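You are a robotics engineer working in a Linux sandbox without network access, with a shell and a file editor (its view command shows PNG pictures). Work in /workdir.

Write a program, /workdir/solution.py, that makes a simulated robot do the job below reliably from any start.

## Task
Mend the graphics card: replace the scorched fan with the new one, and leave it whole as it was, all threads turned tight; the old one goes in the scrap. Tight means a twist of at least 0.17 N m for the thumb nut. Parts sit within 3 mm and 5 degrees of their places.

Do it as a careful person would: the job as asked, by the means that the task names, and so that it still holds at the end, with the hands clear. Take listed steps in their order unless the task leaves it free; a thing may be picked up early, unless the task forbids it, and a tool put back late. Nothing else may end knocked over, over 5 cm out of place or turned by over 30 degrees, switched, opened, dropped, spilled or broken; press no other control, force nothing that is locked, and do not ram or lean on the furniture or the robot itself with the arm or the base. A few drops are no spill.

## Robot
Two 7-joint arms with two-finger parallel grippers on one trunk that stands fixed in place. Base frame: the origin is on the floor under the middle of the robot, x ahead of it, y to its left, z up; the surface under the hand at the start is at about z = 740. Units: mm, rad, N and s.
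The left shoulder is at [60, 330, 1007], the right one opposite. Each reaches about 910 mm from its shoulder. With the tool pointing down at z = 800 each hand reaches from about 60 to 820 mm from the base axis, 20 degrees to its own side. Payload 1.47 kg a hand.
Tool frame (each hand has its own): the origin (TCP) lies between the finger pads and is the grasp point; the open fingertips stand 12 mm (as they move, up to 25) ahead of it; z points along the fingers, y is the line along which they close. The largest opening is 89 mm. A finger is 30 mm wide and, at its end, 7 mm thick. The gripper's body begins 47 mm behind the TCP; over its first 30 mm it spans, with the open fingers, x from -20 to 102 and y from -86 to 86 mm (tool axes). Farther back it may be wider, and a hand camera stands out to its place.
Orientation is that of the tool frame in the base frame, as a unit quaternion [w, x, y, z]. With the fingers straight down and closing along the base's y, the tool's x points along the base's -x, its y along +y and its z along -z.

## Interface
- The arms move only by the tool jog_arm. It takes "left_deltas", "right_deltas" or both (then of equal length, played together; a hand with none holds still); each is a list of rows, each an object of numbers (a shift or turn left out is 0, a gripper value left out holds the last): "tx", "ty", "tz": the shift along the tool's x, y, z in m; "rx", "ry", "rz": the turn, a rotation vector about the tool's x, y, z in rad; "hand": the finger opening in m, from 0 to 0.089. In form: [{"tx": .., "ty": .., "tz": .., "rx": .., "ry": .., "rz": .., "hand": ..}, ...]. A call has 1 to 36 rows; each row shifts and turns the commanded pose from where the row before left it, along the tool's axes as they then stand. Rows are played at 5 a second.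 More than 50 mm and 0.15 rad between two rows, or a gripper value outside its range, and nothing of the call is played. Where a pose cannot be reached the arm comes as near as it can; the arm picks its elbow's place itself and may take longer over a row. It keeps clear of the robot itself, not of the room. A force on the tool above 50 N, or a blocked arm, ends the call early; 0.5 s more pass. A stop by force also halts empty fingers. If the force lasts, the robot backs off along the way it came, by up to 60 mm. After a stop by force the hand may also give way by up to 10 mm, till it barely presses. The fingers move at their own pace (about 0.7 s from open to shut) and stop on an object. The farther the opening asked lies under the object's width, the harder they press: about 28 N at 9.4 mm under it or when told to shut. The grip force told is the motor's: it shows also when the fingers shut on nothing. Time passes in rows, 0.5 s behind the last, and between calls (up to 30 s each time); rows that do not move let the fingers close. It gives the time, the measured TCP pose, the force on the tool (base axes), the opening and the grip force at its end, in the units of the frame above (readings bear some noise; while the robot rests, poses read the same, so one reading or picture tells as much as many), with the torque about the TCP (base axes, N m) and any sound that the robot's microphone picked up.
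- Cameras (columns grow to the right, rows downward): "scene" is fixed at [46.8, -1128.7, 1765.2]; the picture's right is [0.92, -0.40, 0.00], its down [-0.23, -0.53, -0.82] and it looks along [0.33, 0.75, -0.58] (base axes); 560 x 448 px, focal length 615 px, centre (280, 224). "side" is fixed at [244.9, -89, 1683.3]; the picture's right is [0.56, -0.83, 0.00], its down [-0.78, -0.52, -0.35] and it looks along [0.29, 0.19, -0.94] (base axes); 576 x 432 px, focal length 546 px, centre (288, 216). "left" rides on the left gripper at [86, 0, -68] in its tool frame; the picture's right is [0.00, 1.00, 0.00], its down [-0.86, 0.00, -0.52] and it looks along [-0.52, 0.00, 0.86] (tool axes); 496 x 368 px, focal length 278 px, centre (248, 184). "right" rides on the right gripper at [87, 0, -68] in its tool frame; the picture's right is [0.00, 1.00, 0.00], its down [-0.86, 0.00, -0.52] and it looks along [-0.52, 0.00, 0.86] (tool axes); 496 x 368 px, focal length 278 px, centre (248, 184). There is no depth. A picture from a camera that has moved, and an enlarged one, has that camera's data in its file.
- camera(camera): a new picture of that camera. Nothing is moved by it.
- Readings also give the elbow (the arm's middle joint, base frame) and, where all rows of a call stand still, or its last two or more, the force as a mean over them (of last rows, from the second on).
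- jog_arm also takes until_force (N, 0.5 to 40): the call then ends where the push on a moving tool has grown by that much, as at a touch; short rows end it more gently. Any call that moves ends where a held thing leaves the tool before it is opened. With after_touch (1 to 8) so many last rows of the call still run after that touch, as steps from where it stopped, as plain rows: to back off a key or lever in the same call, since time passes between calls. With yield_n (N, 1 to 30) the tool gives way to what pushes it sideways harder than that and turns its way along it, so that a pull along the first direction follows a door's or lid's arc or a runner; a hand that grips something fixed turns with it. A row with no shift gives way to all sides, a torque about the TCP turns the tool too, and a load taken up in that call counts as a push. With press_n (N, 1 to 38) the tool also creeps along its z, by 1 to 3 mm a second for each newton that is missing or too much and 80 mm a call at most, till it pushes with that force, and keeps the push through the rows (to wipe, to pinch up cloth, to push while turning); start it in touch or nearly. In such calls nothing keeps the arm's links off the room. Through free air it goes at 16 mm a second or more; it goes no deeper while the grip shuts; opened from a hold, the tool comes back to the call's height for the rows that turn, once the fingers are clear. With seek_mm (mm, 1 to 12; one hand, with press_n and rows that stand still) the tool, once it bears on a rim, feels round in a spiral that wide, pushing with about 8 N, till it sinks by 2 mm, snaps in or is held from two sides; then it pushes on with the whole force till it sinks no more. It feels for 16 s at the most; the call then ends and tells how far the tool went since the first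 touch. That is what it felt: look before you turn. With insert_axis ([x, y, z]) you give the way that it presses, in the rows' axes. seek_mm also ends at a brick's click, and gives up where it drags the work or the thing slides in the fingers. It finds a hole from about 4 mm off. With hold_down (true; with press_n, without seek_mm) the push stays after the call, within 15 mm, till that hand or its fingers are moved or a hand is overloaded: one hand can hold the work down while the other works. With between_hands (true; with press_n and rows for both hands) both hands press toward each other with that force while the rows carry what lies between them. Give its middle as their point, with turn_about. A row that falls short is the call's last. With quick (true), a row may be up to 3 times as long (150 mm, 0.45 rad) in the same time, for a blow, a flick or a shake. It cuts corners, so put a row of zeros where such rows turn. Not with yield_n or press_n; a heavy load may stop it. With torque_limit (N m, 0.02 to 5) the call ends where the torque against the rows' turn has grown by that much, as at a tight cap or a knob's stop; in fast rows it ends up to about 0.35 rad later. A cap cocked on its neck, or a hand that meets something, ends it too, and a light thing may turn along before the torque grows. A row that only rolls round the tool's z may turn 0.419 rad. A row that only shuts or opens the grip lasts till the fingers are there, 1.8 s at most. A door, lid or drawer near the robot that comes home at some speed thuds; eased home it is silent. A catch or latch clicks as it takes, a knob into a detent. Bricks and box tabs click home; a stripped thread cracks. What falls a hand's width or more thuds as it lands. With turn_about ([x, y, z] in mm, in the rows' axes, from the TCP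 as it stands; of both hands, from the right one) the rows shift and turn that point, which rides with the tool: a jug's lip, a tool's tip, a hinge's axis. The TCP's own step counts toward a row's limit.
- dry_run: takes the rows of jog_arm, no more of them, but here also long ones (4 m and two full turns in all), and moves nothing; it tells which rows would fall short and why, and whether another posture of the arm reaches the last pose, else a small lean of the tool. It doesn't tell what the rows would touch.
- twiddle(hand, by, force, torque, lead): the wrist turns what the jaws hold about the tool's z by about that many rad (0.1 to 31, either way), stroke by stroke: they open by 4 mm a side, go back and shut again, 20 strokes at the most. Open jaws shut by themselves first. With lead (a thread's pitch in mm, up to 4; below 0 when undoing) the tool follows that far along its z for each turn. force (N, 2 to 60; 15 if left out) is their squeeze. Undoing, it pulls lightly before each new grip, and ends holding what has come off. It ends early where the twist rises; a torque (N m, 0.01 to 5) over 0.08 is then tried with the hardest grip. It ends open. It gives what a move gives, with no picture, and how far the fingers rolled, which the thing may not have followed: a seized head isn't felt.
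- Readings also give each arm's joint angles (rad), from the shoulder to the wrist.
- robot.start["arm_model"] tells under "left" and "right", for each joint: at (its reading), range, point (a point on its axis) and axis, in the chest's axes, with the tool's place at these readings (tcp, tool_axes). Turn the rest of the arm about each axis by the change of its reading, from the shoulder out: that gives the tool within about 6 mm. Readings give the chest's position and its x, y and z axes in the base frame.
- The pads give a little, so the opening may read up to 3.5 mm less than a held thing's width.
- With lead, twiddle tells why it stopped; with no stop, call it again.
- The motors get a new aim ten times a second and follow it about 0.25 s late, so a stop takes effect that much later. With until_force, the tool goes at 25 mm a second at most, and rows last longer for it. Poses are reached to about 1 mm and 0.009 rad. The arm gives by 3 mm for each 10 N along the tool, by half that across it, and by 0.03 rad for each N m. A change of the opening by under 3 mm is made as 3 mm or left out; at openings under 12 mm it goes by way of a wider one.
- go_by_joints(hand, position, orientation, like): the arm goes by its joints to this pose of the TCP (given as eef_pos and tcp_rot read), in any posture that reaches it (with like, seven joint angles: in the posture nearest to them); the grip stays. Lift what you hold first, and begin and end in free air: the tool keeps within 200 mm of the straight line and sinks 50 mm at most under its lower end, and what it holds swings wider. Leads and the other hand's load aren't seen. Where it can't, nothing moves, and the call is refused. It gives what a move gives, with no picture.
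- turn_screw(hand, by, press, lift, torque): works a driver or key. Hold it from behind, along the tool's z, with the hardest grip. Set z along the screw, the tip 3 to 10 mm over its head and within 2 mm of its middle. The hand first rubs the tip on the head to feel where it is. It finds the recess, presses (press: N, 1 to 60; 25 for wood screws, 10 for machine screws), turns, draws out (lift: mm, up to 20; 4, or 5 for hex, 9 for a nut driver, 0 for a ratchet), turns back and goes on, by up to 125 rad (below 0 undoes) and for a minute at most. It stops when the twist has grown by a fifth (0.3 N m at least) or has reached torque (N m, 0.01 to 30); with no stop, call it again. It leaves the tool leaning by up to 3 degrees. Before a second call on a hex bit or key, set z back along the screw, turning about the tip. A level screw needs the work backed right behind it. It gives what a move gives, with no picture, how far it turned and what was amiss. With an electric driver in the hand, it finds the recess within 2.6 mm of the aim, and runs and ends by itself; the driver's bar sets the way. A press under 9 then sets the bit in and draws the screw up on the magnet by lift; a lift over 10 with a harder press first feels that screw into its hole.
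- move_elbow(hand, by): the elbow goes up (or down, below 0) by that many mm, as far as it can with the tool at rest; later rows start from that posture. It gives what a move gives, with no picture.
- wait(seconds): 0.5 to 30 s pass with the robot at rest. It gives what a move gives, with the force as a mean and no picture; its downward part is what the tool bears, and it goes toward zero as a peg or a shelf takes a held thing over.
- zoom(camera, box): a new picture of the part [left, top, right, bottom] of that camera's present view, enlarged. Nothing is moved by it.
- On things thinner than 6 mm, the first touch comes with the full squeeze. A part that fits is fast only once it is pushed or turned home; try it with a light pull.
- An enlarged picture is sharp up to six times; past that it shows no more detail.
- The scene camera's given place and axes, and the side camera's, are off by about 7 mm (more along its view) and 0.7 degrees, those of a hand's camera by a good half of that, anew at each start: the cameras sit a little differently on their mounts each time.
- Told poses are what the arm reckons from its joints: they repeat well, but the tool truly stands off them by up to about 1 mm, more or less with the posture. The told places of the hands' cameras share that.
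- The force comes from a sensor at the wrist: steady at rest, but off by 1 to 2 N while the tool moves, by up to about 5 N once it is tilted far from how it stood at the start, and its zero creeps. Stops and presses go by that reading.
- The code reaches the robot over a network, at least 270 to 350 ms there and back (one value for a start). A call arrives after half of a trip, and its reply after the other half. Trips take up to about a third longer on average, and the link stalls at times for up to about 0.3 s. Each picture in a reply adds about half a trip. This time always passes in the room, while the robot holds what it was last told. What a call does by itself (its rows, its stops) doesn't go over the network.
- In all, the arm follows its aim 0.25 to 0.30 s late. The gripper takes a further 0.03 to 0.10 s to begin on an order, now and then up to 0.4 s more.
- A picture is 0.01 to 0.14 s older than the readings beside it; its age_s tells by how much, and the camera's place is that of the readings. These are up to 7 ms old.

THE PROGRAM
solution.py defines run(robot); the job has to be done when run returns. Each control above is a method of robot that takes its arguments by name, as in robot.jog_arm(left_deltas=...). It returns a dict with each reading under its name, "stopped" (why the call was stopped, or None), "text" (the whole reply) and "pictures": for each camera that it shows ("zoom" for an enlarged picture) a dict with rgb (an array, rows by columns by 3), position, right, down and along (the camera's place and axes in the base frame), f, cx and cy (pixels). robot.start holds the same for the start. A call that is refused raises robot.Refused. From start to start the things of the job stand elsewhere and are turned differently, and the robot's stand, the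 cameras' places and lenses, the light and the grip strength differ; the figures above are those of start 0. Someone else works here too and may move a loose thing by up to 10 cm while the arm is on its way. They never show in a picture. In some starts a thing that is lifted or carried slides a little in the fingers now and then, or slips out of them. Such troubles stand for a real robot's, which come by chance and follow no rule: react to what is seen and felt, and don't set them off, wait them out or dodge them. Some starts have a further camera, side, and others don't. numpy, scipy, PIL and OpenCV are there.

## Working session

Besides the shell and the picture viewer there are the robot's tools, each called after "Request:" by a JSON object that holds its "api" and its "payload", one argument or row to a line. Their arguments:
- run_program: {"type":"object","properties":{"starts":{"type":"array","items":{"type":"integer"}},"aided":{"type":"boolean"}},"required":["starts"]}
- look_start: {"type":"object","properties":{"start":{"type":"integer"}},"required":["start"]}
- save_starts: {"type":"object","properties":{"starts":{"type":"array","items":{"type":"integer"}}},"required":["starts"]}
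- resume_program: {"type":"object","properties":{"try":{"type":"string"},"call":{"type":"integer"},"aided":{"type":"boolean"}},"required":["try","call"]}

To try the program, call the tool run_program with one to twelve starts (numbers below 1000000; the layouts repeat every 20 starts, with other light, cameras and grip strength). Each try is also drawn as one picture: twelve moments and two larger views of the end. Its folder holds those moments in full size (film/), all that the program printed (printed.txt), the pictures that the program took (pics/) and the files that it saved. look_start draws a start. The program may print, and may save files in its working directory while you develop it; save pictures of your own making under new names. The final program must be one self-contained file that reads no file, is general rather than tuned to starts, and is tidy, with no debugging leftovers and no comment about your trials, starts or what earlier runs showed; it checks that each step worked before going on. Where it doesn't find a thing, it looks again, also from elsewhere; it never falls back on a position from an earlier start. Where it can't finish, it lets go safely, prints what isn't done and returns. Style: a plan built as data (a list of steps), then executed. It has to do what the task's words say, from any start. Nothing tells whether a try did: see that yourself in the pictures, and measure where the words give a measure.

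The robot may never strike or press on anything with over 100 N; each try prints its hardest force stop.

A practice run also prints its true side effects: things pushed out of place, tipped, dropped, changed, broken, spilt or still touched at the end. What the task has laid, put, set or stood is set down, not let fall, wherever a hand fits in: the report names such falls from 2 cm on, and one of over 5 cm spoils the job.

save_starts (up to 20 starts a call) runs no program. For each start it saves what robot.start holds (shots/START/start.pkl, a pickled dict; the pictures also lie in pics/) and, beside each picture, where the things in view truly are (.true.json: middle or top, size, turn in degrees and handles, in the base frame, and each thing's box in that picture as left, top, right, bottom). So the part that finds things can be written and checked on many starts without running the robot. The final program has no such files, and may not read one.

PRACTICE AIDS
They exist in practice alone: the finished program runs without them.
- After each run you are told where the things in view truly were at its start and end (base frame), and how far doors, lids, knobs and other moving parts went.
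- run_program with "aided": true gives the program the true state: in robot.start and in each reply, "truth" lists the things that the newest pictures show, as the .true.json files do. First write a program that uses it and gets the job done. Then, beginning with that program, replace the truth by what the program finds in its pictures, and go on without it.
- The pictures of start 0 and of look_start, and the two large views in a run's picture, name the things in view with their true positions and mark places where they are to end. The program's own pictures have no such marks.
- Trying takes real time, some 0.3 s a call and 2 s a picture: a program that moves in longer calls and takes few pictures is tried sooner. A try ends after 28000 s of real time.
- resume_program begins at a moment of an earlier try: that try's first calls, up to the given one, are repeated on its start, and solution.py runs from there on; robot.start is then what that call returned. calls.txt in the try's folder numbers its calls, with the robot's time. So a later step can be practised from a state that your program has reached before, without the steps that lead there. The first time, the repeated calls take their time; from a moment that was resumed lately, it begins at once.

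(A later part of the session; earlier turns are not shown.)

```bash
cd /workdir; ls; ls runs | tail -12; wc -l dev/p*.py; cat dev/p1_head.py dev/p2_shapes.py
```

```text
dev
kin.py
lg.sh
lib0.py
mm.py
mont.py
pics
runs
shots
solution.py
start0
t.png
t.py
tab.py
017_start0
018_start0
019_start0
020_start0
021_start0
022_start0
023_start0
024_start0
025_start0
026_start25
026_start26
026_start28
   74 dev/p1_head.py
  115 dev/p2_shapes.py
  136 dev/p3_view.py
   94 dev/p4_map.py
  135 dev/p5_arm.py
  646 dev/p6_job.py
   49 dev/p7_plan.py
 1249 total
"""Mends the graphics card: the scorched fan goes in the scrap, the new one takes its place.

The left arm does the work and sees with its hand camera. Lengths are in mm, angles in rad,
and poses are 4 x 4 matrices in the base frame. A part's origin is the middle of its underside.
"""
import math
from collections import namedtuple

import cv2
import numpy as np
from scipy.optimize import least_squares
from scipy.spatial.transform import Rotation


class Setback(Exception):
    """A step did not work; another attempt may."""


# ---------------------------------------------------------------- poses

def moved(x=0.0, y=0.0, z=0.0, turn=(0.0, 0.0, 0.0)):
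    pose = np.eye(4)
    pose[:3, :3] = Rotation.from_rotvec(turn).as_matrix()
    pose[:3, 3] = x, y, z
    return pose


def level(x, y, z, yaw=0.0):
    return moved(x, y, z, (0.0, 0.0, yaw))


def shifted(pose, shift):
    return moved(*shift) @ pose


def raised(pose, by):
    return shifted(pose, (0.0, 0.0, by))


def apply(pose, points):
    return np.asarray(points, float) @ pose[:3, :3].T + pose[:3, 3]


def between(a, b):
    """The shift and the rotation vector from pose a to pose b, in a's axes."""
    step = np.linalg.inv(a) @ b
    return step[:3, 3], Rotation.from_matrix(step[:3, :3]).as_rotvec()


def apart(a, b):
    return float(np.linalg.norm(a[:2, 3] - b[:2, 3]))


def yaw_of(pose):
    return math.atan2(pose[1, 0], pose[0, 0])


def tilt_of(pose):
    return math.acos(min(1.0, abs(pose[2, 2])))


def upright(pose):
    return level(*pose[:3, 3], yaw_of(pose))


def wrapped(angle, period=math.tau):
    return (angle + period / 2) % period - period / 2


def pointing(x, y, z, heading=0.0, pitch=0.0):
    """A tool pose with the fingers down and the camera toward heading; pitch tips the fingers that way."""
    return level(x, y, z, heading) @ moved(turn=(math.pi, 0.0, 0.0)) @ moved(turn=(0.0, pitch, 0.0))


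# ---------------------------------------------------------------- what the parts look like

# Weights on a picture whose colours are scaled so that bare wood is neutral.
RED = np.array([0.9, -1.3, 0.4])
PALE = np.array([0.0, 0.2, 0.6])
GREY = np.array([-0.8, 0.0, 0.9])
DARK = np.array([-0.8, -0.2, 0.0])
BLACK = np.array([-1.5, -1.5, -1.0])
YELLOW = np.array([0.4, 0.4, -1.0])
STEEL = np.array([-0.5, 1.3, 0.0])
BROWN = np.array([2.0, -2.5, 0.0])

# An edge point is seen where its face is turned AWAY from the camera, TOWARD it, or ALWAYS.
AWAY, TOWARD, ALWAYS = 1, -1, 0
Edges = namedtuple('Edges', 'points normals colours sides')


def edges(points, normals, colour, side):
    """Edge points with outward normals; the colour is stronger inside than outside."""
    return Edges(points, normals, np.tile(colour, (len(points), 1)), np.full(len(points), side))


def joined(*shapes):
    return Edges(*(np.concatenate(column) for column in zip(*shapes)))


def placed(shape, pose):
    return shape._replace(points=apply(pose, shape.points), normals=shape.normals @ pose[:3, :3].T)


def circle(radius, z, colour, side, count=60, hole=False):
    angles = np.arange(count) * math.tau / count
    out = np.c_[np.cos(angles), np.sin(angles), np.zeros(count)]
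    return edges(radius * out + (0.0, 0.0, z), -out if hole else out, colour, side)


def opposite_lines(length, offset, z, colour, side, yaw=0.0):
    along = np.arange(-length / 2, length / 2 + 1, 5.0)
    points = np.c_[along, np.full(len(along), offset), np.full(len(along), z)]
    line = edges(points, np.tile([0.0, 1.0, 0.0], (len(along), 1)), colour, side)
    return joined(placed(line, level(0, 0, 0, yaw)), placed(line, level(0, 0, 0, yaw + math.pi)))


def upright_sides(radius, low, high, colour):
    """The outline of an upright rod, as it is seen from along x."""
    line = edges(np.array([(0.0, radius, z) for z in np.linspace(low, high, 20)]),
                 np.tile([0.0, 1.0, 0.0], (20, 1)), colour, ALWAYS)
    return joined(line, placed(line, level(0, 0, 0, math.pi)))


def disc(radius, middle=0.0):
    return lambda u, v: np.hypot(u - middle, v) < radius


def oblong(length, width):
    return lambda u, v: (abs(u) < length / 2) & (abs(v) < width / 2)


def without(region, *others):
    return lambda u, v: region(u, v) & ~np.any([other(u, v) for other in others], axis=0)


FAN_AT, STUD_AT = 47.0, 42.0        # from the card's middle, along it and across it
FAN_SEAT, SHROUD_SEAT, NUT_SEAT, THREAD_TOP = 28.0, 26.0, 46.0, 50.6
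CARD_TOP, TRAY_FLOOR = 62.0, 4.0

SHROUD_EDGES = joined(opposite_lines(195, 51.8, 19.45, RED, AWAY),
                      opposite_lines(95, 102.8, 19.45, RED, AWAY, math.pi / 2),
                      *(placed(circle(36.85, 19.45, RED, AWAY, hole=True), moved(x)) for x in (-FAN_AT, FAN_AT)))
TRAY_EDGES = joined(*(opposite_lines(100, 62.5, 18.5, YELLOW, AWAY, yaw) for yaw in (0.0, math.pi / 2)))
NUT_EDGES = circle(12.05, 16, DARK, AWAY)
HELD_NUT_EDGES = joined(circle(12.05, 16, DARK, AWAY, 120), circle(2.9, 16, BLACK, ALWAYS, 40),
                        circle(12.05, 5.7, DARK, TOWARD, 60))
HUB_EDGES = circle(16.4, 20, PALE, ALWAYS)
INNER_RIM_EDGES = circle(39.9, 9, PALE, ALWAYS, 120, hole=True)
FAN_EDGES = joined(INNER_RIM_EDGES, circle(42.4, 9, GREY, ALWAYS, 90))
OLD_FAN_EDGES = circle(42.4, 9, BROWN, AWAY, 90)
STUB_EDGES = circle(11.4, 35.15 - FAN_SEAT, RED, AWAY, 120)
STUD_EDGES = joined(upright_sides(2.6, 5, 11, STEEL), circle(2.6, 12, STEEL, AWAY, 90))

# Seen from above, each region (surface, 1 or -1, outline) does or does not show that surface.
Look = namedtuple('Look', 'height symmetry regions')
SHROUD_LOOK = Look(20, math.pi, [
    ('red', 1, without(oblong(200, 98), disc(40, -FAN_AT), disc(40, FAN_AT), oblong(28, 110))),
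    ('red', -1, disc(30, -FAN_AT)), ('red', -1, disc(30, FAN_AT)),
    ('red', -1, without(oblong(246, 144), oblong(222, 120)))])
BARE_CARD_LOOK = Look(26, math.pi, [
    ('wood', -1, oblong(194, 92)), ('grey', 1, oblong(194, 92)),
    ('wood', 1, without(oblong(250, 150), oblong(216, 116)))])
TRAY_LOOK = Look(16, math.pi / 2, [
    ('yellow', 1, without(oblong(122, 122), disc(52))), ('yellow', -1, without(oblong(150, 150), oblong(130, 130)))])
NEW_FAN_LOOK = Look(10, 0, [('grey', 1, disc(41)), ('wood', 1, without(disc(54), disc(45)))])
OLD_FAN_LOOK = Look(10, 0, [('brown', 1, disc(41)), ('brown', -1, without(disc(54), disc(45)))])
SCRAPPED_FAN_LOOK = Look(10, 0, [('brown', 1, disc(40)), ('yellow', -1, disc(40)), ('yellow', 1, without(disc(52), disc(44)))])
NUT_LOOK = Look(14, 0, [('black', 1, disc(11)), ('black', -1, without(disc(24), disc(17)))])


class Kind(namedtuple('Kind', 'look edges held_edges size tips opening width')):
    """size: the table it takes up; tips: how far above its underside it is held; width: what the grip then reads."""

    @property
    def round(self):
        return self.size[0] == self.size[1]

    def footprint(self, margin=0.0):
        length, width = np.array(self.size) + 2 * margin
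        return disc(length / 2) if self.round else oblong(length, width)


NUT = Kind(NUT_LOOK, NUT_EDGES, HELD_NUT_EDGES, (50, 50), 5.5, 32, (20, 25.5))
SHROUD = Kind(SHROUD_LOOK, SHROUD_EDGES, SHROUD_EDGES, (208, 106), 23.5, 32, (9.5, 15))
NEW_FAN = Kind(NEW_FAN_LOOK, FAN_EDGES, FAN_EDGES, (88, 88), 11.7, 44, (29.5, 35.5))
OLD_FAN = Kind(OLD_FAN_LOOK, OLD_FAN_EDGES, OLD_FAN_EDGES, (88, 88), 11.7, 44, (29.5, 35.5))
```

```bash
cd /workdir; cat dev/p3_view.py dev/p4_map.py
```

```text
# ---------------------------------------------------------------- pictures

MOUNT_SCALE = 200.0     # turns in a fit are counted as mm at this distance


def correction(values):
    return moved(*values[:3], turn=values[3:] / MOUNT_SCALE)


def box_corners(xs, ys, zs):
    return np.array([(x, y, z) for x in xs for y in ys for z in zs], float)


def wood_colour(rgb):
    """The commonest warm tint in a picture of the table, with its brightness."""
    smooth = cv2.GaussianBlur(rgb, (0, 0), 1.5).reshape(-1, 3) + 1.0
    red, blue = np.log(smooth[:, 0] / smooth[:, 1]), np.log(smooth[:, 2] / smooth[:, 1])
    warm = (red > 0.02) & (red < 0.45) & (blue < -0.12) & (blue > -0.7) & (smooth[:, 1] > 30)
    if warm.mean() < 0.05:
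        raise Setback('the table is not in view')
    return np.median(smooth[warm, 1]) * np.exp([np.median(red[warm]), 0.0, np.median(blue[warm])])


class View:
    """A picture from the hand camera, in colours relative to the wood."""

    def __init__(self, picture, tool, opening, wood, mount):
        self.rgb = np.asarray(picture['rgb'], np.float32) / wood.astype(np.float32)
        self.told = np.eye(4)
        self.told[:3] = np.array([picture[key] for key in ('right', 'down', 'along', 'position')]).T
        self.f = picture['f']
        self.centre = np.array([picture['cx'], picture['cy']]) - 0.5
        self.tool, self.mount = tool, mount
        self.clear = np.ones(self.rgb.shape[:2], np.uint8)
        self.hide_fingers(opening / 2, 0.7 if mount.any() else 7.0)

    def camera(self, mount=None):
        return self.told @ correction(self.mount if mount is None else mount)

    def project(self, points, mount=None):
        camera = self.camera(mount)
        seen = (points - camera[:3, 3]) @ camera[:3, :3]
        return self.centre + self.f * seen[..., :2] / np.maximum(seen[..., 2:], 1.0)

    def hide(self, points):
        """Marks what lies behind the hull of these points as not seen."""
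        outline = cv2.convexHull(np.round(self.project(points)).astype(np.int32))
        cv2.fillConvexPoly(self.clear, outline, 0)

    def hide_fingers(self, half, margin):
        inner, edge = half - margin, 15 + margin
        solids = (box_corners((-edge, edge), (inner, half + 7.5 + margin), (-20, 24.5 + margin)),
                  box_corners((-edge, edge), (inner, half + 14 + margin), (-25, 7 + margin)),
                  np.vstack([box_corners((-edge, edge + 5), (inner, half + 15 + margin), (margin - 14,)),
                             box_corners((-edge, edge + 5), (0, 0.5 * half + 28 + margin), (-42,))]))
        for solid in solids:
            for side in (1, -1):
                self.hide(apply(self.tool, solid * (1, side, 1)))

    def sample(self, image, pixels, how=cv2.INTER_LINEAR):
        pixels = pixels.astype(np.float32)
        return cv2.remap(image, pixels[..., 0], pixels[..., 1], how)

    def search(self, shape, reach, mount=None):
        """Looks across each edge point, up to reach mm, for the step in colour that it should make.

        Gives which points could be seen, which showed a step, the pixels of the steps, and
        the normals there, scaled to turn pixels into mm.
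        """
        camera = self.camera(mount)
        rays = shape.points - camera[:3, 3]
        scale = self.f / np.maximum(rays @ camera[:3, 2], 1.0)
        facing = (shape.normals * rays).sum(1) / np.linalg.norm(rays, axis=1)
        pixels = self.project(shape.points, mount)
        normals = self.project(shape.points + 0.1 * shape.normals, mount) - pixels
        normals /= np.linalg.norm(normals, axis=1, keepdims=True) + 1e-9
        pace = max(0.5, float(np.median(scale)) / 8)
        count = math.ceil(reach * min(float(np.median(scale)), 20.0) / pace) + 3
        steps = pace * np.arange(-count, count + 1)
        across = pixels[:, None] + steps[None, :, None] * normals[:, None]
        along = 2 * pace * normals[:, None, ::-1] * (1, -1)
        strip = sum(self.sample(self.rgb, across + k * along, cv2.INTER_CUBIC) for k in (-1, 0, 1)) / 3
        profile = (strip * shape.colours[:, None]).sum(2)
        slope = (profile[:, :-4] + profile[:, 1:-3] - profile[:, 3:-1] - profile[:, 4:]) / 2
        best = np.clip(slope.argmax(1), 1, slope.shape[1] - 2)
        before, peak, after = (slope[np.arange(len(best)), best + k] for k in (-1, 0, 1))
        bend = np.minimum(before - 2 * peak + after, -1e-6)
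        offsets = steps[best + 2] + pace * np.clip((before - after) / (2 * bend), -1, 1)
        seen = (shape.sides == ALWAYS) | (facing * shape.sides > 0.02)
        seen &= self.sample(self.clear, across, cv2.INTER_NEAREST).all(1)
        return seen, seen & (peak > 0.05), pixels + offsets[:, None] * normals, normals / scale[:, None]


Fit = namedtuple('Fit', 'pose support count mount')


def freedom_of(is_round, loose=False):
    """How far a fit may shift and turn a pose; unless it is loose, it stays level and at its height."""
    height, tilt = (20, 40) if loose else (0.01, 0.01)
    return 20, 20, height, tilt, tilt, 0.01 if is_round else 40


def fit(shape, views, pose, freedom, reach=6.0, mount_freedom=None):
    """Moves a shape till its edges lie on those in the views; with mount_freedom the camera moves too.

    Support is the least share, among the views, of visible edge points that found their edge.
    """
    calibrating = mount_freedom is not None
    spread = np.array(tuple(freedom) + (tuple(mount_freedom) if calibrating else ()), float)

    def unpack(values):
        change = correction(values[:6] * spread[:6])
        result = pose.copy()
        result[:3, :3] = change[:3, :3] @ pose[:3, :3]
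        result[:3, 3] += change[:3, 3]
        return result, values[6:] * spread[6:] if calibrating else None

    def misses(values, found):
        current, mount = unpack(values)
        points = apply(current, shape.points)
        return [((view.project(points[hit], mount) - pixels[hit]) * normals[hit]).sum(1)
                for view, (_, hit, pixels, normals) in zip(views, found)]

    values = np.zeros(len(spread))
    for span in [reach / 2 ** k for k in range(4) if reach / 2 ** k > 1.5] + [1.5, 1.2]:
        current, mount = unpack(values)
        found = [view.search(placed(shape, current), span, mount) for view in views]
        values = least_squares(lambda v: np.concatenate(misses(v, found) + [0.3 * v]), values,
                               loss='cauchy', f_scale=span / 6, x_scale=1 / spread, max_nfev=25).x
    current, mount = unpack(values)
    found = [view.search(placed(shape, current), 2.5, mount) for view in views]
    good = [int((abs(miss) < 0.7).sum()) for miss in misses(values, found)]
    support = min(count / max(1, seen.sum()) for count, (seen, *_) in zip(good, found))
    return Fit(current, support, sum(good), mount)


# ---------------------------------------------------------------- the table from above

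CELL = 2.0
GRID = np.dstack(np.meshgrid(np.arange(200.0, 1000.0, CELL), np.arange(-380.0, 700.0, CELL), indexing='ij'))


def surfaces(view):
    smooth = cv2.GaussianBlur(view.rgb, (0, 0), 1.0) + 0.03
    light = smooth[..., 1]
    red, blue = np.log(smooth[..., 0] / light), np.log(smooth[..., 2] / light)
    return {'wood': (abs(red) < 0.075) & (blue > -0.2) & (blue < 0.12) & (light > 0.25),
            'red': (red > 0.33) & (blue > -0.1),
            'yellow': (blue < -0.4) & (red < 0.33) & (light > 0.45),
            'grey': (blue > 0.12) & (red < 0.05) & (light > 0.3),
            'black': (smooth[..., 0] < 0.48) & (blue > 0.03) & (red < 0.2),
            'brown': (red > 0.075) & (red < 0.4) & (blue < 0.1) & (blue > -0.6) & (light < 1.1)}


def from_above(views, z):
    """For each surface, a layer per view of the plane at z: 1 where it shows, -1 where not, 0 where unseen."""
    layers = {}
    points = np.dstack([GRID, np.full(GRID.shape[:2], z)])
    for view in views:
        pixels = view.project(points)
        for name, shows in surfaces(view).items():
            signed = (2 * shows.astype(np.float32) - 1) * view.clear
            layers.setdefault(name, []).append(view.sample(signed, pixels))
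    return {name: np.array(layer) for name, layer in layers.items()}


def stencil(region, yaw, reach):
    offsets = np.arange(-reach, reach + 1) * CELL
    x, y = np.meshgrid(offsets, offsets, indexing='ij')
    return region(x * math.cos(yaw) + y * math.sin(yaw), y * math.cos(yaw) - x * math.sin(yaw))


def cells_of(region, pose):
    local = (GRID - pose[:2, 3]) @ level(0, 0, 0, yaw_of(pose))[:2, :2]
    return region(local[..., 0], local[..., 1])


def match(look, views, z, bias=0.0, yaw_near=0.0):
    """The likeliest pose of a part that stands on the plane at z, and its score from -1 to 1."""
    layers = from_above(views, z + look.height)
    shown = {name: layers[name].sum(0) / np.maximum(1, abs(layers[name]).sum(0)) for name, *_ in look.regions}
    best = (-np.inf, None, None)
    for yaw in np.arange(0, look.symmetry, 0.07) if look.symmetry else [0.0]:
        kernels = {}
        for name, sign, region in look.regions:
            inside = stencil(region, yaw, 75).astype(np.float32)
            kernels[name] = kernels.get(name, 0) + sign * inside / inside.sum() / len(look.regions)
        score = sum(cv2.filter2D(shown[name], -1, kernel, borderType=cv2.BORDER_CONSTANT)
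                    for name, kernel in kernels.items())
        merit = cv2.GaussianBlur(score, (0, 0), 1.0) + bias
        cell = np.unravel_index(merit.argmax(), merit.shape)
        if merit[cell] > best[0]:
            turn = yaw_near + (wrapped(yaw - yaw_near, look.symmetry) if look.symmetry else 0.0)
            best = merit[cell], level(*GRID[cell], z, turn), float(score[cell])
    return best[1:]


def distance_to(cells):
    return cv2.distanceTransform((~cells).astype(np.uint8), cv2.DIST_L2, 5) * CELL


def bare_wood(views, z):
    wood = (from_above(views, z)['wood'].max(0) > 0.3).astype(np.uint8)
    wood = cv2.morphologyEx(wood, cv2.MORPH_OPEN, np.ones((3, 3), np.uint8))
    wood = cv2.morphologyEx(wood, cv2.MORPH_CLOSE, np.ones((5, 5), np.uint8))
    count, labels, stats, _ = cv2.connectedComponentsWithStats(wood)
    if count < 2:
        raise Setback('the table is not in view')
    return labels == 1 + stats[1:, cv2.CC_STAT_AREA].argmax()


class Room:
    """The tall things round the work: the wall at the table's left edge, and the leaflets that lean away."""
    HAND = np.vstack([box_corners((-20, 20), (-86, 86), (-47,)), box_corners((102,), (-35, 35), (-47,))])
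    LEAN = 0.45

    def __init__(self, wood, table):
        self.table = table
        self.front, self.wall = np.percentile(GRID[wood][:, 0], 0.5), np.percentile(GRID[wood][:, 1], 99.7)
        wide = (distance_to(wood) > 75) & (GRID[..., 0] > self.front + 140)
        tall = distance_to(wide) <= 75
        self.gap = distance_to(tall) - distance_to(~tall)

    def clearance(self, tool):
        corners = apply(tool, self.HAND)
        cells = np.clip(((corners[:, :2] - GRID[0, 0]) / CELL).astype(int), 0, np.array(self.gap.shape) - 1)
        behind = self.gap[cells[:, 0], cells[:, 1]] + self.LEAN * (corners[:, 2] - self.table)
        return float(min(behind.min(), self.wall - corners[:, 1].max()))
```

```bash
cd /workdir; cat dev/p5_arm.py dev/p7_plan.py
```

```text
# ---------------------------------------------------------------- the arm

TIP = 24.5      # the fingertips, ahead of the TCP


def pose_in(reply, hand):
    w, x, y, z = reply[hand + '_tcp_rot']
    return moved(*reply[hand + '_eef_pos'], turn=Rotation.from_quat([x, y, z, w]).as_rotvec())


def blend(a, b, share):
    shift, turn = between(a, b)
    return a @ moved(*(share * shift), turn=share * turn)


def rows_between(a, b, pace):
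    """Rows for a straight move at pace mm a row."""
    shift, turn = between(a, b)
    count = max(1, math.ceil(np.linalg.norm(shift) / pace), math.ceil(np.linalg.norm(turn) / 0.14))
    steps = [between(blend(a, b, k / count), blend(a, b, (k + 1) / count)) for k in range(count)]
    return [dict(zip(('tx', 'ty', 'tz', 'rx', 'ry', 'rz'), map(float, (*(s / 1000), *t)))) for s, t in steps]


def grip_row(opening):
    return {'hand': opening / 1000}


class Arm:
    """The left arm. `aim` is the pose it was told, from which rows count; `at` is the pose it reads."""
    ELBOW_LEAN = 0.45       # the elbow is kept leaning in, away from the wall
    POSTURES = {1: (1.4, 0.45, -1.0, 2.2, 0.4, 0.8, 0.0), -1: (-1.0, -0.5, 1.0, 2.2, 0.4, 0.8, 0.0)}

    def __init__(self, robot):
        self.robot = robot
        self.model = {key: np.array(value) for key, value in robot.start['arm_model']['left'].items()}
        self.chest = np.array(robot.start['chest position'], float)
        points = self.model['point']
        self.shoulder = points[0] + self.chest
        tool_axis = self.model['tool_axes'][2]
        self.hand_length = float((self.model['tcp'] - points[5]) @ tool_axis)
        self.reach = (np.linalg.norm(points[3] - points[1]) + np.linalg.norm(points[5] - points[3])
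                      + np.linalg.norm(np.cross(points[6] - points[5], tool_axis)))
        self.note(robot.start)
        self.aim = self.at

    def note(self, reply):
        self.reply = reply
        self.at = pose_in(reply, 'left')
        self.width = reply['left_grip_width']
        self.joints = np.array(reply['left_joint angles'])

    def call(self, control, **arguments):
        try:
            reply = getattr(self.robot, control)(**arguments)
        except self.robot.Refused as refusal:
            raise Setback(f'{control} was refused: {refusal}') from refusal
        if 'left_eef_pos' in reply:
            self.note(reply)
        return reply

    def spare_reach(self, tool):
        return float(self.reach - np.linalg.norm(apply(tool, (0, 0, -self.hand_length)) - self.shoulder))

    def forward(self, joints):
        """The tool's pose and the elbow's axis at these joint angles."""
        chain, axes = moved(*self.chest), []
        for point, axis, change in zip(self.model['point'], self.model['axis'], joints - self.model['at']):
            axes.append(chain[:3, :3] @ axis)
            joint = moved(turn=axis * change)
            joint[:3, 3] = point - joint[:3, :3] @ point
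            chain = chain @ joint
        tool = moved(*self.model['tcp'])
        tool[:3, :3] = self.model['tool_axes'].T
        return chain @ tool, axes[3]

    def solve(self, goal, branch):
        seed = np.array(self.POSTURES[branch])
        low, high = self.model['range'].T + [[0.05], [-0.05]]
        low[1], high[1] = (0.1, high[1]) if branch > 0 else (low[1], -0.1)

        def misses(joints):
            tool, elbow_axis = self.forward(joints)
            shift, turn = between(goal, tool)
            return np.r_[shift, 200 * turn, 20 * (elbow_axis[2] - self.ELBOW_LEAN), 0.1 * (joints - seed)]

        return least_squares(misses, seed, bounds=(low, high), max_nfev=60).x

    def fly(self, goal, floor=None, branch=1):
        """Goes by the joints, in shorter hops where the TCP would sink under floor."""
        joints = self.solve(goal, branch)
        if floor is not None and apart(self.aim, goal) > 40 and any(
                self.forward(self.joints + share * (joints - self.joints))[0][2, 3] < floor for share in (0.3, 0.5, 0.7)):
            self.fly(blend(self.aim, goal, 0.5), floor)
            self.fly(goal, floor)
            return
        x, y, z, w = Rotation.from_matrix(goal[:3, :3]).as_quat().tolist()
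        reply = self.call('go_by_joints', hand='left', position=goal[:3, 3].tolist(),
                          orientation=[w, x, y, z], like=joints.tolist())
        self.aim = self.at if reply['stopped'] else goal
        if reply['stopped']:
            raise Setback(f"the arm was stopped: {reply['stopped']}")

    def play(self, rows, **options):
        """Plays rows; tells whether they were stopped."""
        for first in range(0, len(rows), 36):
            batch = rows[first:first + 36]
            stopped = self.call('jog_arm', left_deltas=batch, **options)['stopped']
            for row in batch:
                self.aim = self.aim @ moved(*(1000 * row.get(key, 0.0) for key in ('tx', 'ty', 'tz')),
                                            turn=[row.get(key, 0.0) for key in ('rx', 'ry', 'rz')])
            if stopped or np.linalg.norm(self.aim[:3, 3] - self.at[:3, 3]) > 6:
                self.aim = self.at
                return True
        return False

    def glide(self, goal, pace=25.0):
        if self.play(rows_between(self.aim, goal, pace)):
            raise Setback(f"the arm did not get there: {self.reply['stopped']}")

    def feel(self, goal, pace, force=2.5):
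        """Moves toward goal till it touches something; tells whether it did."""
        start = self.aim
        touched = self.play(rows_between(start, goal, pace), until_force=force)
        if touched:
            way = goal[:3, 3] - start[:3, 3]
            self.aim = blend(start, goal, float((self.at[:3, 3] - start[:3, 3]) @ way / (way @ way)))
        return touched

    def set_opening(self, opening):
        self.play([grip_row(opening), {}])

    def lift_force(self):
        return self.reply.get('left_mean force', self.reply['left_wrist_force'])[2]


# ---------------------------------------------------------------- the plan

Step = namedtuple('Step', 'what action arguments', defaults=((),))
PLAN = [
    Step('move the idle arm out of the way', Job.get_ready),
    Step('look over the table', Job.map_room),
    Step('bring the card within reach', Job.draw_card_nearer),
    Step('find where the hand camera sits', Job.calibrate),
    Step('map the table', Job.map_room),
    Step('take off the near thumb nut', Job.take_off_nut, ('near nut',)),
    Step('take off the far thumb nut', Job.take_off_nut, ('far nut',)),
    Step('take off the shroud', Job.take_off_shroud),
    Step('put the scorched fan in the scrap', Job.scrap_old_fan),
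    Step('fit the new fan', Job.fit_new_fan),
    Step('put the shroud back', Job.refit_shroud),
    Step('screw the near thumb nut tight', Job.refit_nut, ('near nut',)),
    Step('screw the far thumb nut tight', Job.refit_nut, ('far nut',)),
    Step('see that the scorched fan still lies in the scrap', Job.scrap_old_fan),
    Step('take the hand away', Job.withdraw),
]
ATTEMPTS = 4


def carry_out(job, step):
    """Tries a step till it works; tells whether it did."""
    for attempt in range(ATTEMPTS):
        try:
            if attempt:
                job.recover()
            step.action(job, *step.arguments)
            return True
        except Setback as setback:
            LOG('SETBACK', setback)
            print(f'While trying to {step.what}: {setback}.')
    return False


def run(robot):
    job = Job(robot)
    for index, step in enumerate(PLAN):
        LOG('STEP', step.what)
        if not carry_out(job, step):
            try:
                job.give_up()
            except Setback as setback:
                print(f'While letting go: {setback}.')
            print('Not done: ' + '; '.join(left.what for left in PLAN[index:]) + '.')
            return
    print('Done: the new fan is in, both nuts are tight and the scorched fan is in the scrap.')
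```

```bash
cd /workdir; sed -n 1,330p dev/p6_job.py
```

```text
# ---------------------------------------------------------------- the job

TABLE = 740.0
OVERVIEWS = [(490, -10), (620, 140), (520, 260)]
FURTHER_OVERVIEWS = [(410, 330), (400, 100), (600, -130), (640, 330)]
CALIBRATION_VIEWS = [(0.0, 230, -10), (-1.3, 150, 20), (0.0, 112, 35), (1.3, 150, 20)]    # heading, height, back
PITCHES = np.arange(0.0, 0.46, 0.05)
PROBES = [(0, 0), (1, 0), (-1, 0), (0, 1), (0, -1), (1, 1), (-1, -1), (1, -1), (-1, 1), (2, 0), (-2, 0)]
STROKE = 0.415      # the fingers may turn a nut this far each way before they meet the shroud's grip
TIGHT = 0.25        # N m
TIGHTEN, UNDO = 1, -1


class Part:
    """A part of the card. `place` is 'card', 'table', 'hand', 'tray' or 'lost'."""

    def __init__(self, name, kind, seat, place):
        self.name, self.kind, self.seat, self.place = name, kind, seat, place
        self.at = None


class Job:
    def __init__(self, robot):
        self.arm = Arm(robot)
        self.table, self.mount = TABLE, np.zeros(6)
        self.wood = self.room = self.free = self.card = self.tray = self.held = self.hold = None
        self.parts = {part.name: part for part in (
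            Part('near nut', NUT, moved(0, -STUD_AT, NUT_SEAT), 'card'),
            Part('far nut', NUT, moved(0, STUD_AT, NUT_SEAT), 'card'),
            Part('shroud', SHROUD, moved(0, 0, SHROUD_SEAT), 'card'),
            Part('old fan', OLD_FAN, None, 'card'),
            Part('new fan', NEW_FAN, None, 'table'))}

    def on_card(self, name):
        return self.parts[name].place == 'card'

    def seat_of(self, part):
        return self.card @ part.seat

    # ------------------------------------------------------------ moving about

    def rise(self):
        """Goes straight up till the fingertips, and what they hold, are higher than the card."""
        height = self.table + CARD_TOP + TIP + 5 + (self.held.kind.tips if self.held else 5)
        if self.arm.aim[2, 3] < height - 1:
            self.arm.glide(raised(self.arm.aim, height - self.arm.aim[2, 3]), 10)
        return height

    def travel(self, goal):
        height = self.rise()
        self.arm.fly(raised(goal, max(0.0, height - goal[2, 3])), floor=height - 3)
        if goal[2, 3] < height:
            self.arm.glide(goal, 10)

    def unease(self, tool):
        """Zero where the hand has room and reach to spare, more where it has not."""
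        return max(0.0, 20 - self.room.clearance(tool)) + 2 * max(0.0, 20 - self.arm.spare_reach(tool))

    @staticmethod
    def grasp(kind, at, heading, pitch=0.0):
        """The tool's pose for holding a part."""
        behind = min(8.0, 30 * pitch)
        z = at[2, 3] + kind.tips + (15 - behind) * math.sin(pitch)
        return pointing(at[0, 3], at[1, 3], z, heading, pitch) @ moved(behind, 0, -TIP)

    @staticmethod
    def across(at):
        """The heading at which the fingers close along the card or the shroud."""
        return wrapped(yaw_of(at) + math.pi / 2)

    def best_heading(self, kind, at, pitch=0.0):
        """The easiest way to turn the hand for a part, and what it costs."""
        away = math.atan2(at[1, 3] - self.arm.shoulder[1], at[0, 3] - self.arm.shoulder[0]) + 0.1
        headings = away + np.arange(-2.0, 1.9, 0.2) if kind.round else [self.across(at)]
        return min((self.unease(self.grasp(kind, at, heading, pitch)) + 4 * abs(heading - away), heading)
                   for heading in headings)[::-1]

    def best_pitch(self, kind, *places):
        """The least lean of the hand with which it gets to a part in all these places."""
        return min(PITCHES, key=lambda pitch: 40 * pitch + sum(self.best_heading(kind, at, pitch)[1] for at in places))

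    # ------------------------------------------------------------ looking

    def view(self):
        picture = self.arm.call('camera', camera='left')['pictures']['left']
        if self.wood is None:
            self.wood = wood_colour(np.asarray(picture['rgb'], np.float32))
        return View(picture, self.arm.at, self.arm.width, self.wood, self.mount)

    def close_view(self, whole, point, size):
        """An enlarged picture of size mm round a point."""
        middle = whole.project(point) + 0.5
        half = whole.f * size / 2 / np.linalg.norm(point - whole.camera()[:3, 3])
        box = [int(round(v)) for v in (*(middle - half), *(middle + half))]
        picture = self.arm.call('zoom', camera='left', box=box)['pictures']['zoom']
        return View(picture, self.arm.at, self.arm.width, self.wood, self.mount)

    def view_from(self, tool, up, back):
        """Looks from above a working pose and a little back from it, so that the camera sees it steeply."""
        heading = yaw_of(tool)
        self.travel(shifted(tool, (-back * math.cos(heading), -back * math.sin(heading), up)))
        if self.held:
            self.check_width(self.held)
        return self.view()

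    def overview(self, x, y):
        return pointing(x, y, self.table + 320, 0.0, 0.5)

    def past_held(self, view):
        """The view without what the held part covers."""
        top = self.held.kind.edges.points * (1.03, 1.03, 1)
        view.hide(apply(self.arm.at @ self.hold, np.vstack([top, top * (1, 1, 0)])))
        return view

    def spot_card(self, views):
        look, height = (SHROUD_LOOK, SHROUD_SEAT) if self.on_card('shroud') else (BARE_CARD_LOOK, 0.0)
        at, score = match(look, views, self.table + height, 0.0, -math.pi / 2 if self.card is None else yaw_of(self.card))
        LOG('spot card', np.round(at[:2, 3]), round(math.degrees(yaw_of(at))), round(score, 2))
        if score < 0.6:
            return False
        self.card = raised(at, -height)
        if self.parts['old fan'].seat is None:
            brown = from_above(views, self.table + FAN_SEAT + 10)['brown'].sum(0)
            scorched = max((-FAN_AT, FAN_AT), key=lambda x: brown[cells_of(disc(34, x), self.card)].mean())
            self.parts['old fan'].seat = self.parts['new fan'].seat = moved(scorched, 0, FAN_SEAT)
        return True

    def spot_tray(self, views):
        at, score = match(TRAY_LOOK, views, self.table)
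        LOG('spot tray', np.round(at[:2, 3]), round(math.degrees(yaw_of(at))), round(score, 2))
        if score > 0.6:
            self.tray = at
        return score > 0.6

    def spot_part(self, part, views):
        bias = -1.0 * cells_of(oblong(200, 100), self.card)
        for other in self.parts.values():
            if other is not part and other.kind is part.kind and other.place == 'table':
                bias -= cells_of(disc(15), other.at)
        if part.at is not None:
            bias -= np.linalg.norm(GRID - part.at[:2, 3], axis=2) / 1500
        at, score = match(part.kind.look, views, self.table, bias, 0.0 if part.at is None else yaw_of(part.at))
        LOG('spot', part.name, np.round(at[:2, 3]), round(math.degrees(yaw_of(at))), round(score, 2))
        if score > 0.55:
            part.at, part.place = at, 'table'
        return score > 0.55

    def survey(self):
        """Looks over the table for everything that the job needs, from more places if something is missing."""
        self.rise()
        self.arm.set_opening(0)
        views = []
        for places in (OVERVIEWS, FURTHER_OVERVIEWS):
            views += [self.view_from(self.overview(*place), 0, 0) for place in places]
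            missing = [] if self.spot_card(views) else ['card']
            missing += [] if self.spot_tray(views) else ['tray']
            if 'card' not in missing:
                missing += [part.name for part in self.parts.values()
                            if part.place in ('table', 'lost') and not self.spot_part(part, views)]
            if not missing:
                self.free = bare_wood(views, self.table)
                return
        raise Setback('not found: ' + ', '.join(missing))

    def card_edges(self):
        if self.on_card('shroud'):
            return placed(SHROUD_EDGES, moved(z=SHROUD_SEAT))
        fan = joined(INNER_RIM_EDGES, HUB_EDGES)
        there = fan if self.on_card('new fan') else HUB_EDGES if self.on_card('old fan') else STUB_EDGES
        seat = self.parts['old fan'].seat
        return joined(placed(there, seat), placed(fan, level(0, 0, 0, math.pi) @ seat))

    @staticmethod
    def measure(what, shape, view, guess, freedom, reach=6.0):
        found = fit(shape, [view], guess, freedom, reach)
        LOG('measure', what, np.round(found.pose[:3, 3], 2), round(math.degrees(yaw_of(found.pose)), 2), 'd', np.round(found.pose[:3, 3] - guess[:3, 3], 2), round(found.support, 2), found.count)
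        if found.support < 0.5 or found.count < 12:
            raise Setback(f'the {what} is not where it was')
        return found.pose

    def measure_card(self, view):
        self.card = self.measure('card', self.card_edges(), view, self.card, freedom_of(False), 8)

    def measure_part(self, part, view, guess, reach=6.0):
        return self.measure(part.name, part.kind.edges, view, guess, freedom_of(part.kind.round), reach)

    def measure_hold(self, view):
        """Finds how the held part lies in the fingers now."""
        kind, guess = self.held.kind, self.arm.at @ self.hold
        if kind is NUT:
            view = self.close_view(view, apply(guess, (0, 0, 11)), 44)
        found = fit(kind.held_edges, [view], guess, freedom_of(kind.round), 4)
        LOG('in hand', self.held.name, 'flat', np.round((np.linalg.inv(self.arm.at) @ found.pose)[:3, 3], 2), round(apart(found.pose, guess), 2), round(found.support, 2), found.count)
        loose = fit(kind.held_edges, [view], guess, freedom_of(kind.round, loose=True), 8)
        LOG('in hand', self.held.name, 'loose', np.round((np.linalg.inv(self.arm.at) @ loose.pose)[:3, 3], 2), np.round(np.degrees(between(guess, loose.pose)[1]), 1), round(loose.support, 2), loose.count)
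        if apart(found.pose, guess) > 0.9 or found.support < 0.6:
            found = loose
            if found.support < 0.6 or tilt_of(found.pose) > 0.2:
                raise Setback(f'the {self.held.name} slid in the fingers')
        self.hold = np.linalg.inv(self.arm.at) @ found.pose

    # ------------------------------------------------------------ handling

    def grips(self, part):
        least, most = part.kind.width
        return least < self.arm.width < most

    def check_width(self, part):
        if not self.grips(part):
            raise Setback(f'the {part.name} is not in the fingers')

    def reach_down(self, tool, what):
        self.arm.glide(raised(tool, 24), 12)
        if self.arm.feel(tool, 4, 4) and self.arm.at[2, 3] > tool[2, 3] + 2.5:
            raise Setback(f'the fingers met something on the way to the {what}')

    def take(self, part, at, tool):
        """Closes the fingers on a part, and notes how it lies in them."""
        self.reach_down(tool, part.name)
        self.arm.set_opening(0)
        self.check_width(part)
        if part.place == 'table':
            at = self.measure_part(part, self.view(), at)
        self.held, self.hold, part.place = part, np.linalg.inv(self.arm.at) @ at, 'hand'
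        LOG('hold', part.name, np.round(self.hold[:3, 3], 2), self.arm.width)

    def pick_up(self, part, bound_for):
        """Takes a part from the table, with a lean of the hand that also suits the place it is bound for."""
        pitch = self.best_pitch(part.kind, part.at, bound_for)
        heading = self.best_heading(part.kind, part.at, pitch)[0]
        self.rise()
        self.arm.set_opening(part.kind.opening)
        part.at = self.measure_part(part, self.view_from(self.grasp(part.kind, part.at, heading, pitch), 70, 30), part.at, 10)
        self.take(part, part.at, self.grasp(part.kind, part.at, heading if part.kind.round else self.across(part.at), pitch))

    def lift_off(self, by):
        """Draws the held part straight up from the card."""
        start = self.arm.aim
        if self.arm.feel(raised(start, by), 2.5, 6):
            self.arm.feel(start, 2.5)
            raise Setback(f'the {self.let_go("card").name} does not come off')
        self.check_width(self.held)

    def tool_for(self, at, heading=None):
        """The tool's pose that brings the held part to a pose; a round part is turned to suit the hand."""
        tool = at @ np.linalg.inv(self.hold)
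        if not self.held.kind.round:
            return tool
        if heading is None:
            heading = self.best_heading(self.held.kind, at, tilt_of(tool))[0]
        return at @ level(0, 0, 0, heading - yaw_of(tool)) @ np.linalg.inv(self.hold)

    def let_go(self, place):
        part, self.held = self.held, None
        part.at, part.place = upright(self.arm.at @ self.hold), place
        self.arm.set_opening(part.kind.opening)
        return part

    def set_down(self, tool, place):
        """Lowers the held part till it stands, and lets go."""
        self.travel(raised(tool, 20))
        self.check_width(self.held)
        touched = self.arm.feel(raised(tool, -5), 1.5)
        if touched and self.arm.at[2, 3] > tool[2, 3] + 4:
            touched = self.arm.feel(raised(tool, -5), 1.2)
        LOG('set down', self.held.name, touched, round(self.arm.at[2, 3] - tool[2, 3], 2))
        self.check_width(self.held)
        if not touched or self.arm.at[2, 3] > tool[2, 3] + 12:
            raise Setback(f'the {self.held.name} did not come to stand')
        self.let_go(place)

    def free_spot(self, kind, near, keep_clear=False):
        """The nearest place on bare table where a part can be laid and taken up again."""
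        free = self.free & ~cells_of(oblong(225, 130), self.card) & ~cells_of(oblong(135, 135), self.tray) & ~np.array(keep_clear)
        for part in self.parts.values():
            if part.place == 'table':
                free &= ~cells_of(part.kind.footprint(), part.at)
        best = (np.inf, None)
        for margin in (18, 8):
            for heading in (-0.3,) if kind.round else np.arange(-1.6, 1.65, 0.2):
                shape = stencil(kind.footprint(margin), heading - math.pi / 2, 75).astype(np.float32)
                fits = cv2.filter2D(free.astype(np.float32), -1, shape, borderType=cv2.BORDER_CONSTANT) > shape.sum() - 0.5
                spots = GRID[::4, ::4][fits[::4, ::4]]
                costs = np.linalg.norm(spots - near[:2, 3], axis=1) + np.maximum(0, self.room.front + 80 - spots[:, 0])
                costs += 10 * (18 - margin) + (0 if kind.round else 30 * abs(heading - self.across(self.card)))
                for index in np.argsort(costs):
                    if costs[index] >= best[0]:
                        break
                    at = level(*spots[index], self.table, heading - math.pi / 2)
                    cost = costs[index] + 10 * self.unease(self.grasp(kind, at, heading))
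                    if cost < best[0]:
                        best = cost, at
        if best[1] is None:
            raise Setback('there is no room on the table')
        return best[1]

    def park(self, keep_clear=False):
        """Sets the held part down on bare table, after a look that the place is still free."""
        part = self.held
        spot = self.free_spot(part.kind, self.arm.aim, keep_clear)
        tool, cells = self.tool_for(spot), cells_of(part.kind.footprint(4), spot)
        self.free &= ~cells_of(disc(6), spot)
        layers = from_above([self.past_held(self.view_from(tool, 67, 55))], self.table)
        covered = np.any([layers[name][0] > 0.5 for name in ('red', 'yellow', 'grey')], axis=0)
        LOG('park', part.name, np.round(spot[:2, 3]), round(covered[cells].mean(), 3))
        if covered[cells].mean() > 0.04:
            self.free &= ~covered
            raise Setback(f'the place for the {part.name} is taken')
        self.set_down(tool, 'table')
        part.at[2, 3] = self.table

    def seat(self, tool, depth, spacing, pace):
        """Lowers the held part over its pin, to the tool's pose; on the pin's top it stands `depth` higher."""
        self.arm.glide(raised(tool, self.arm.aim[2, 3] - tool[2, 3]), 12)
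        for x, y in PROBES:
            goal = shifted(tool, apply(level(0, 0, 0, yaw_of(tool)), (x * spacing, y * spacing, 0)))
            self.arm.glide(raised(goal, depth + 3), 6)
            self.check_width(self.held)
            touched = self.arm.feel(raised(goal, -3), pace)
            short = self.arm.at[2, 3] - goal[2, 3]
            LOG('probe', self.held.name, (x, y), touched, round(short, 2), np.round(self.arm.at[:2, 3] - goal[:2, 3], 2), self.arm.reply['left_wrist_force'])
            self.check_width(self.held)
            if not touched:
                raise Setback(f'there is nothing under the {self.held.name}')
            if short < 0.3 * depth:
                return
            self.arm.glide(raised(self.arm.aim, depth + 3 - short), 4)
        raise Setback(f'the {self.held.name} does not go on')

    def touch_top(self, at):
```

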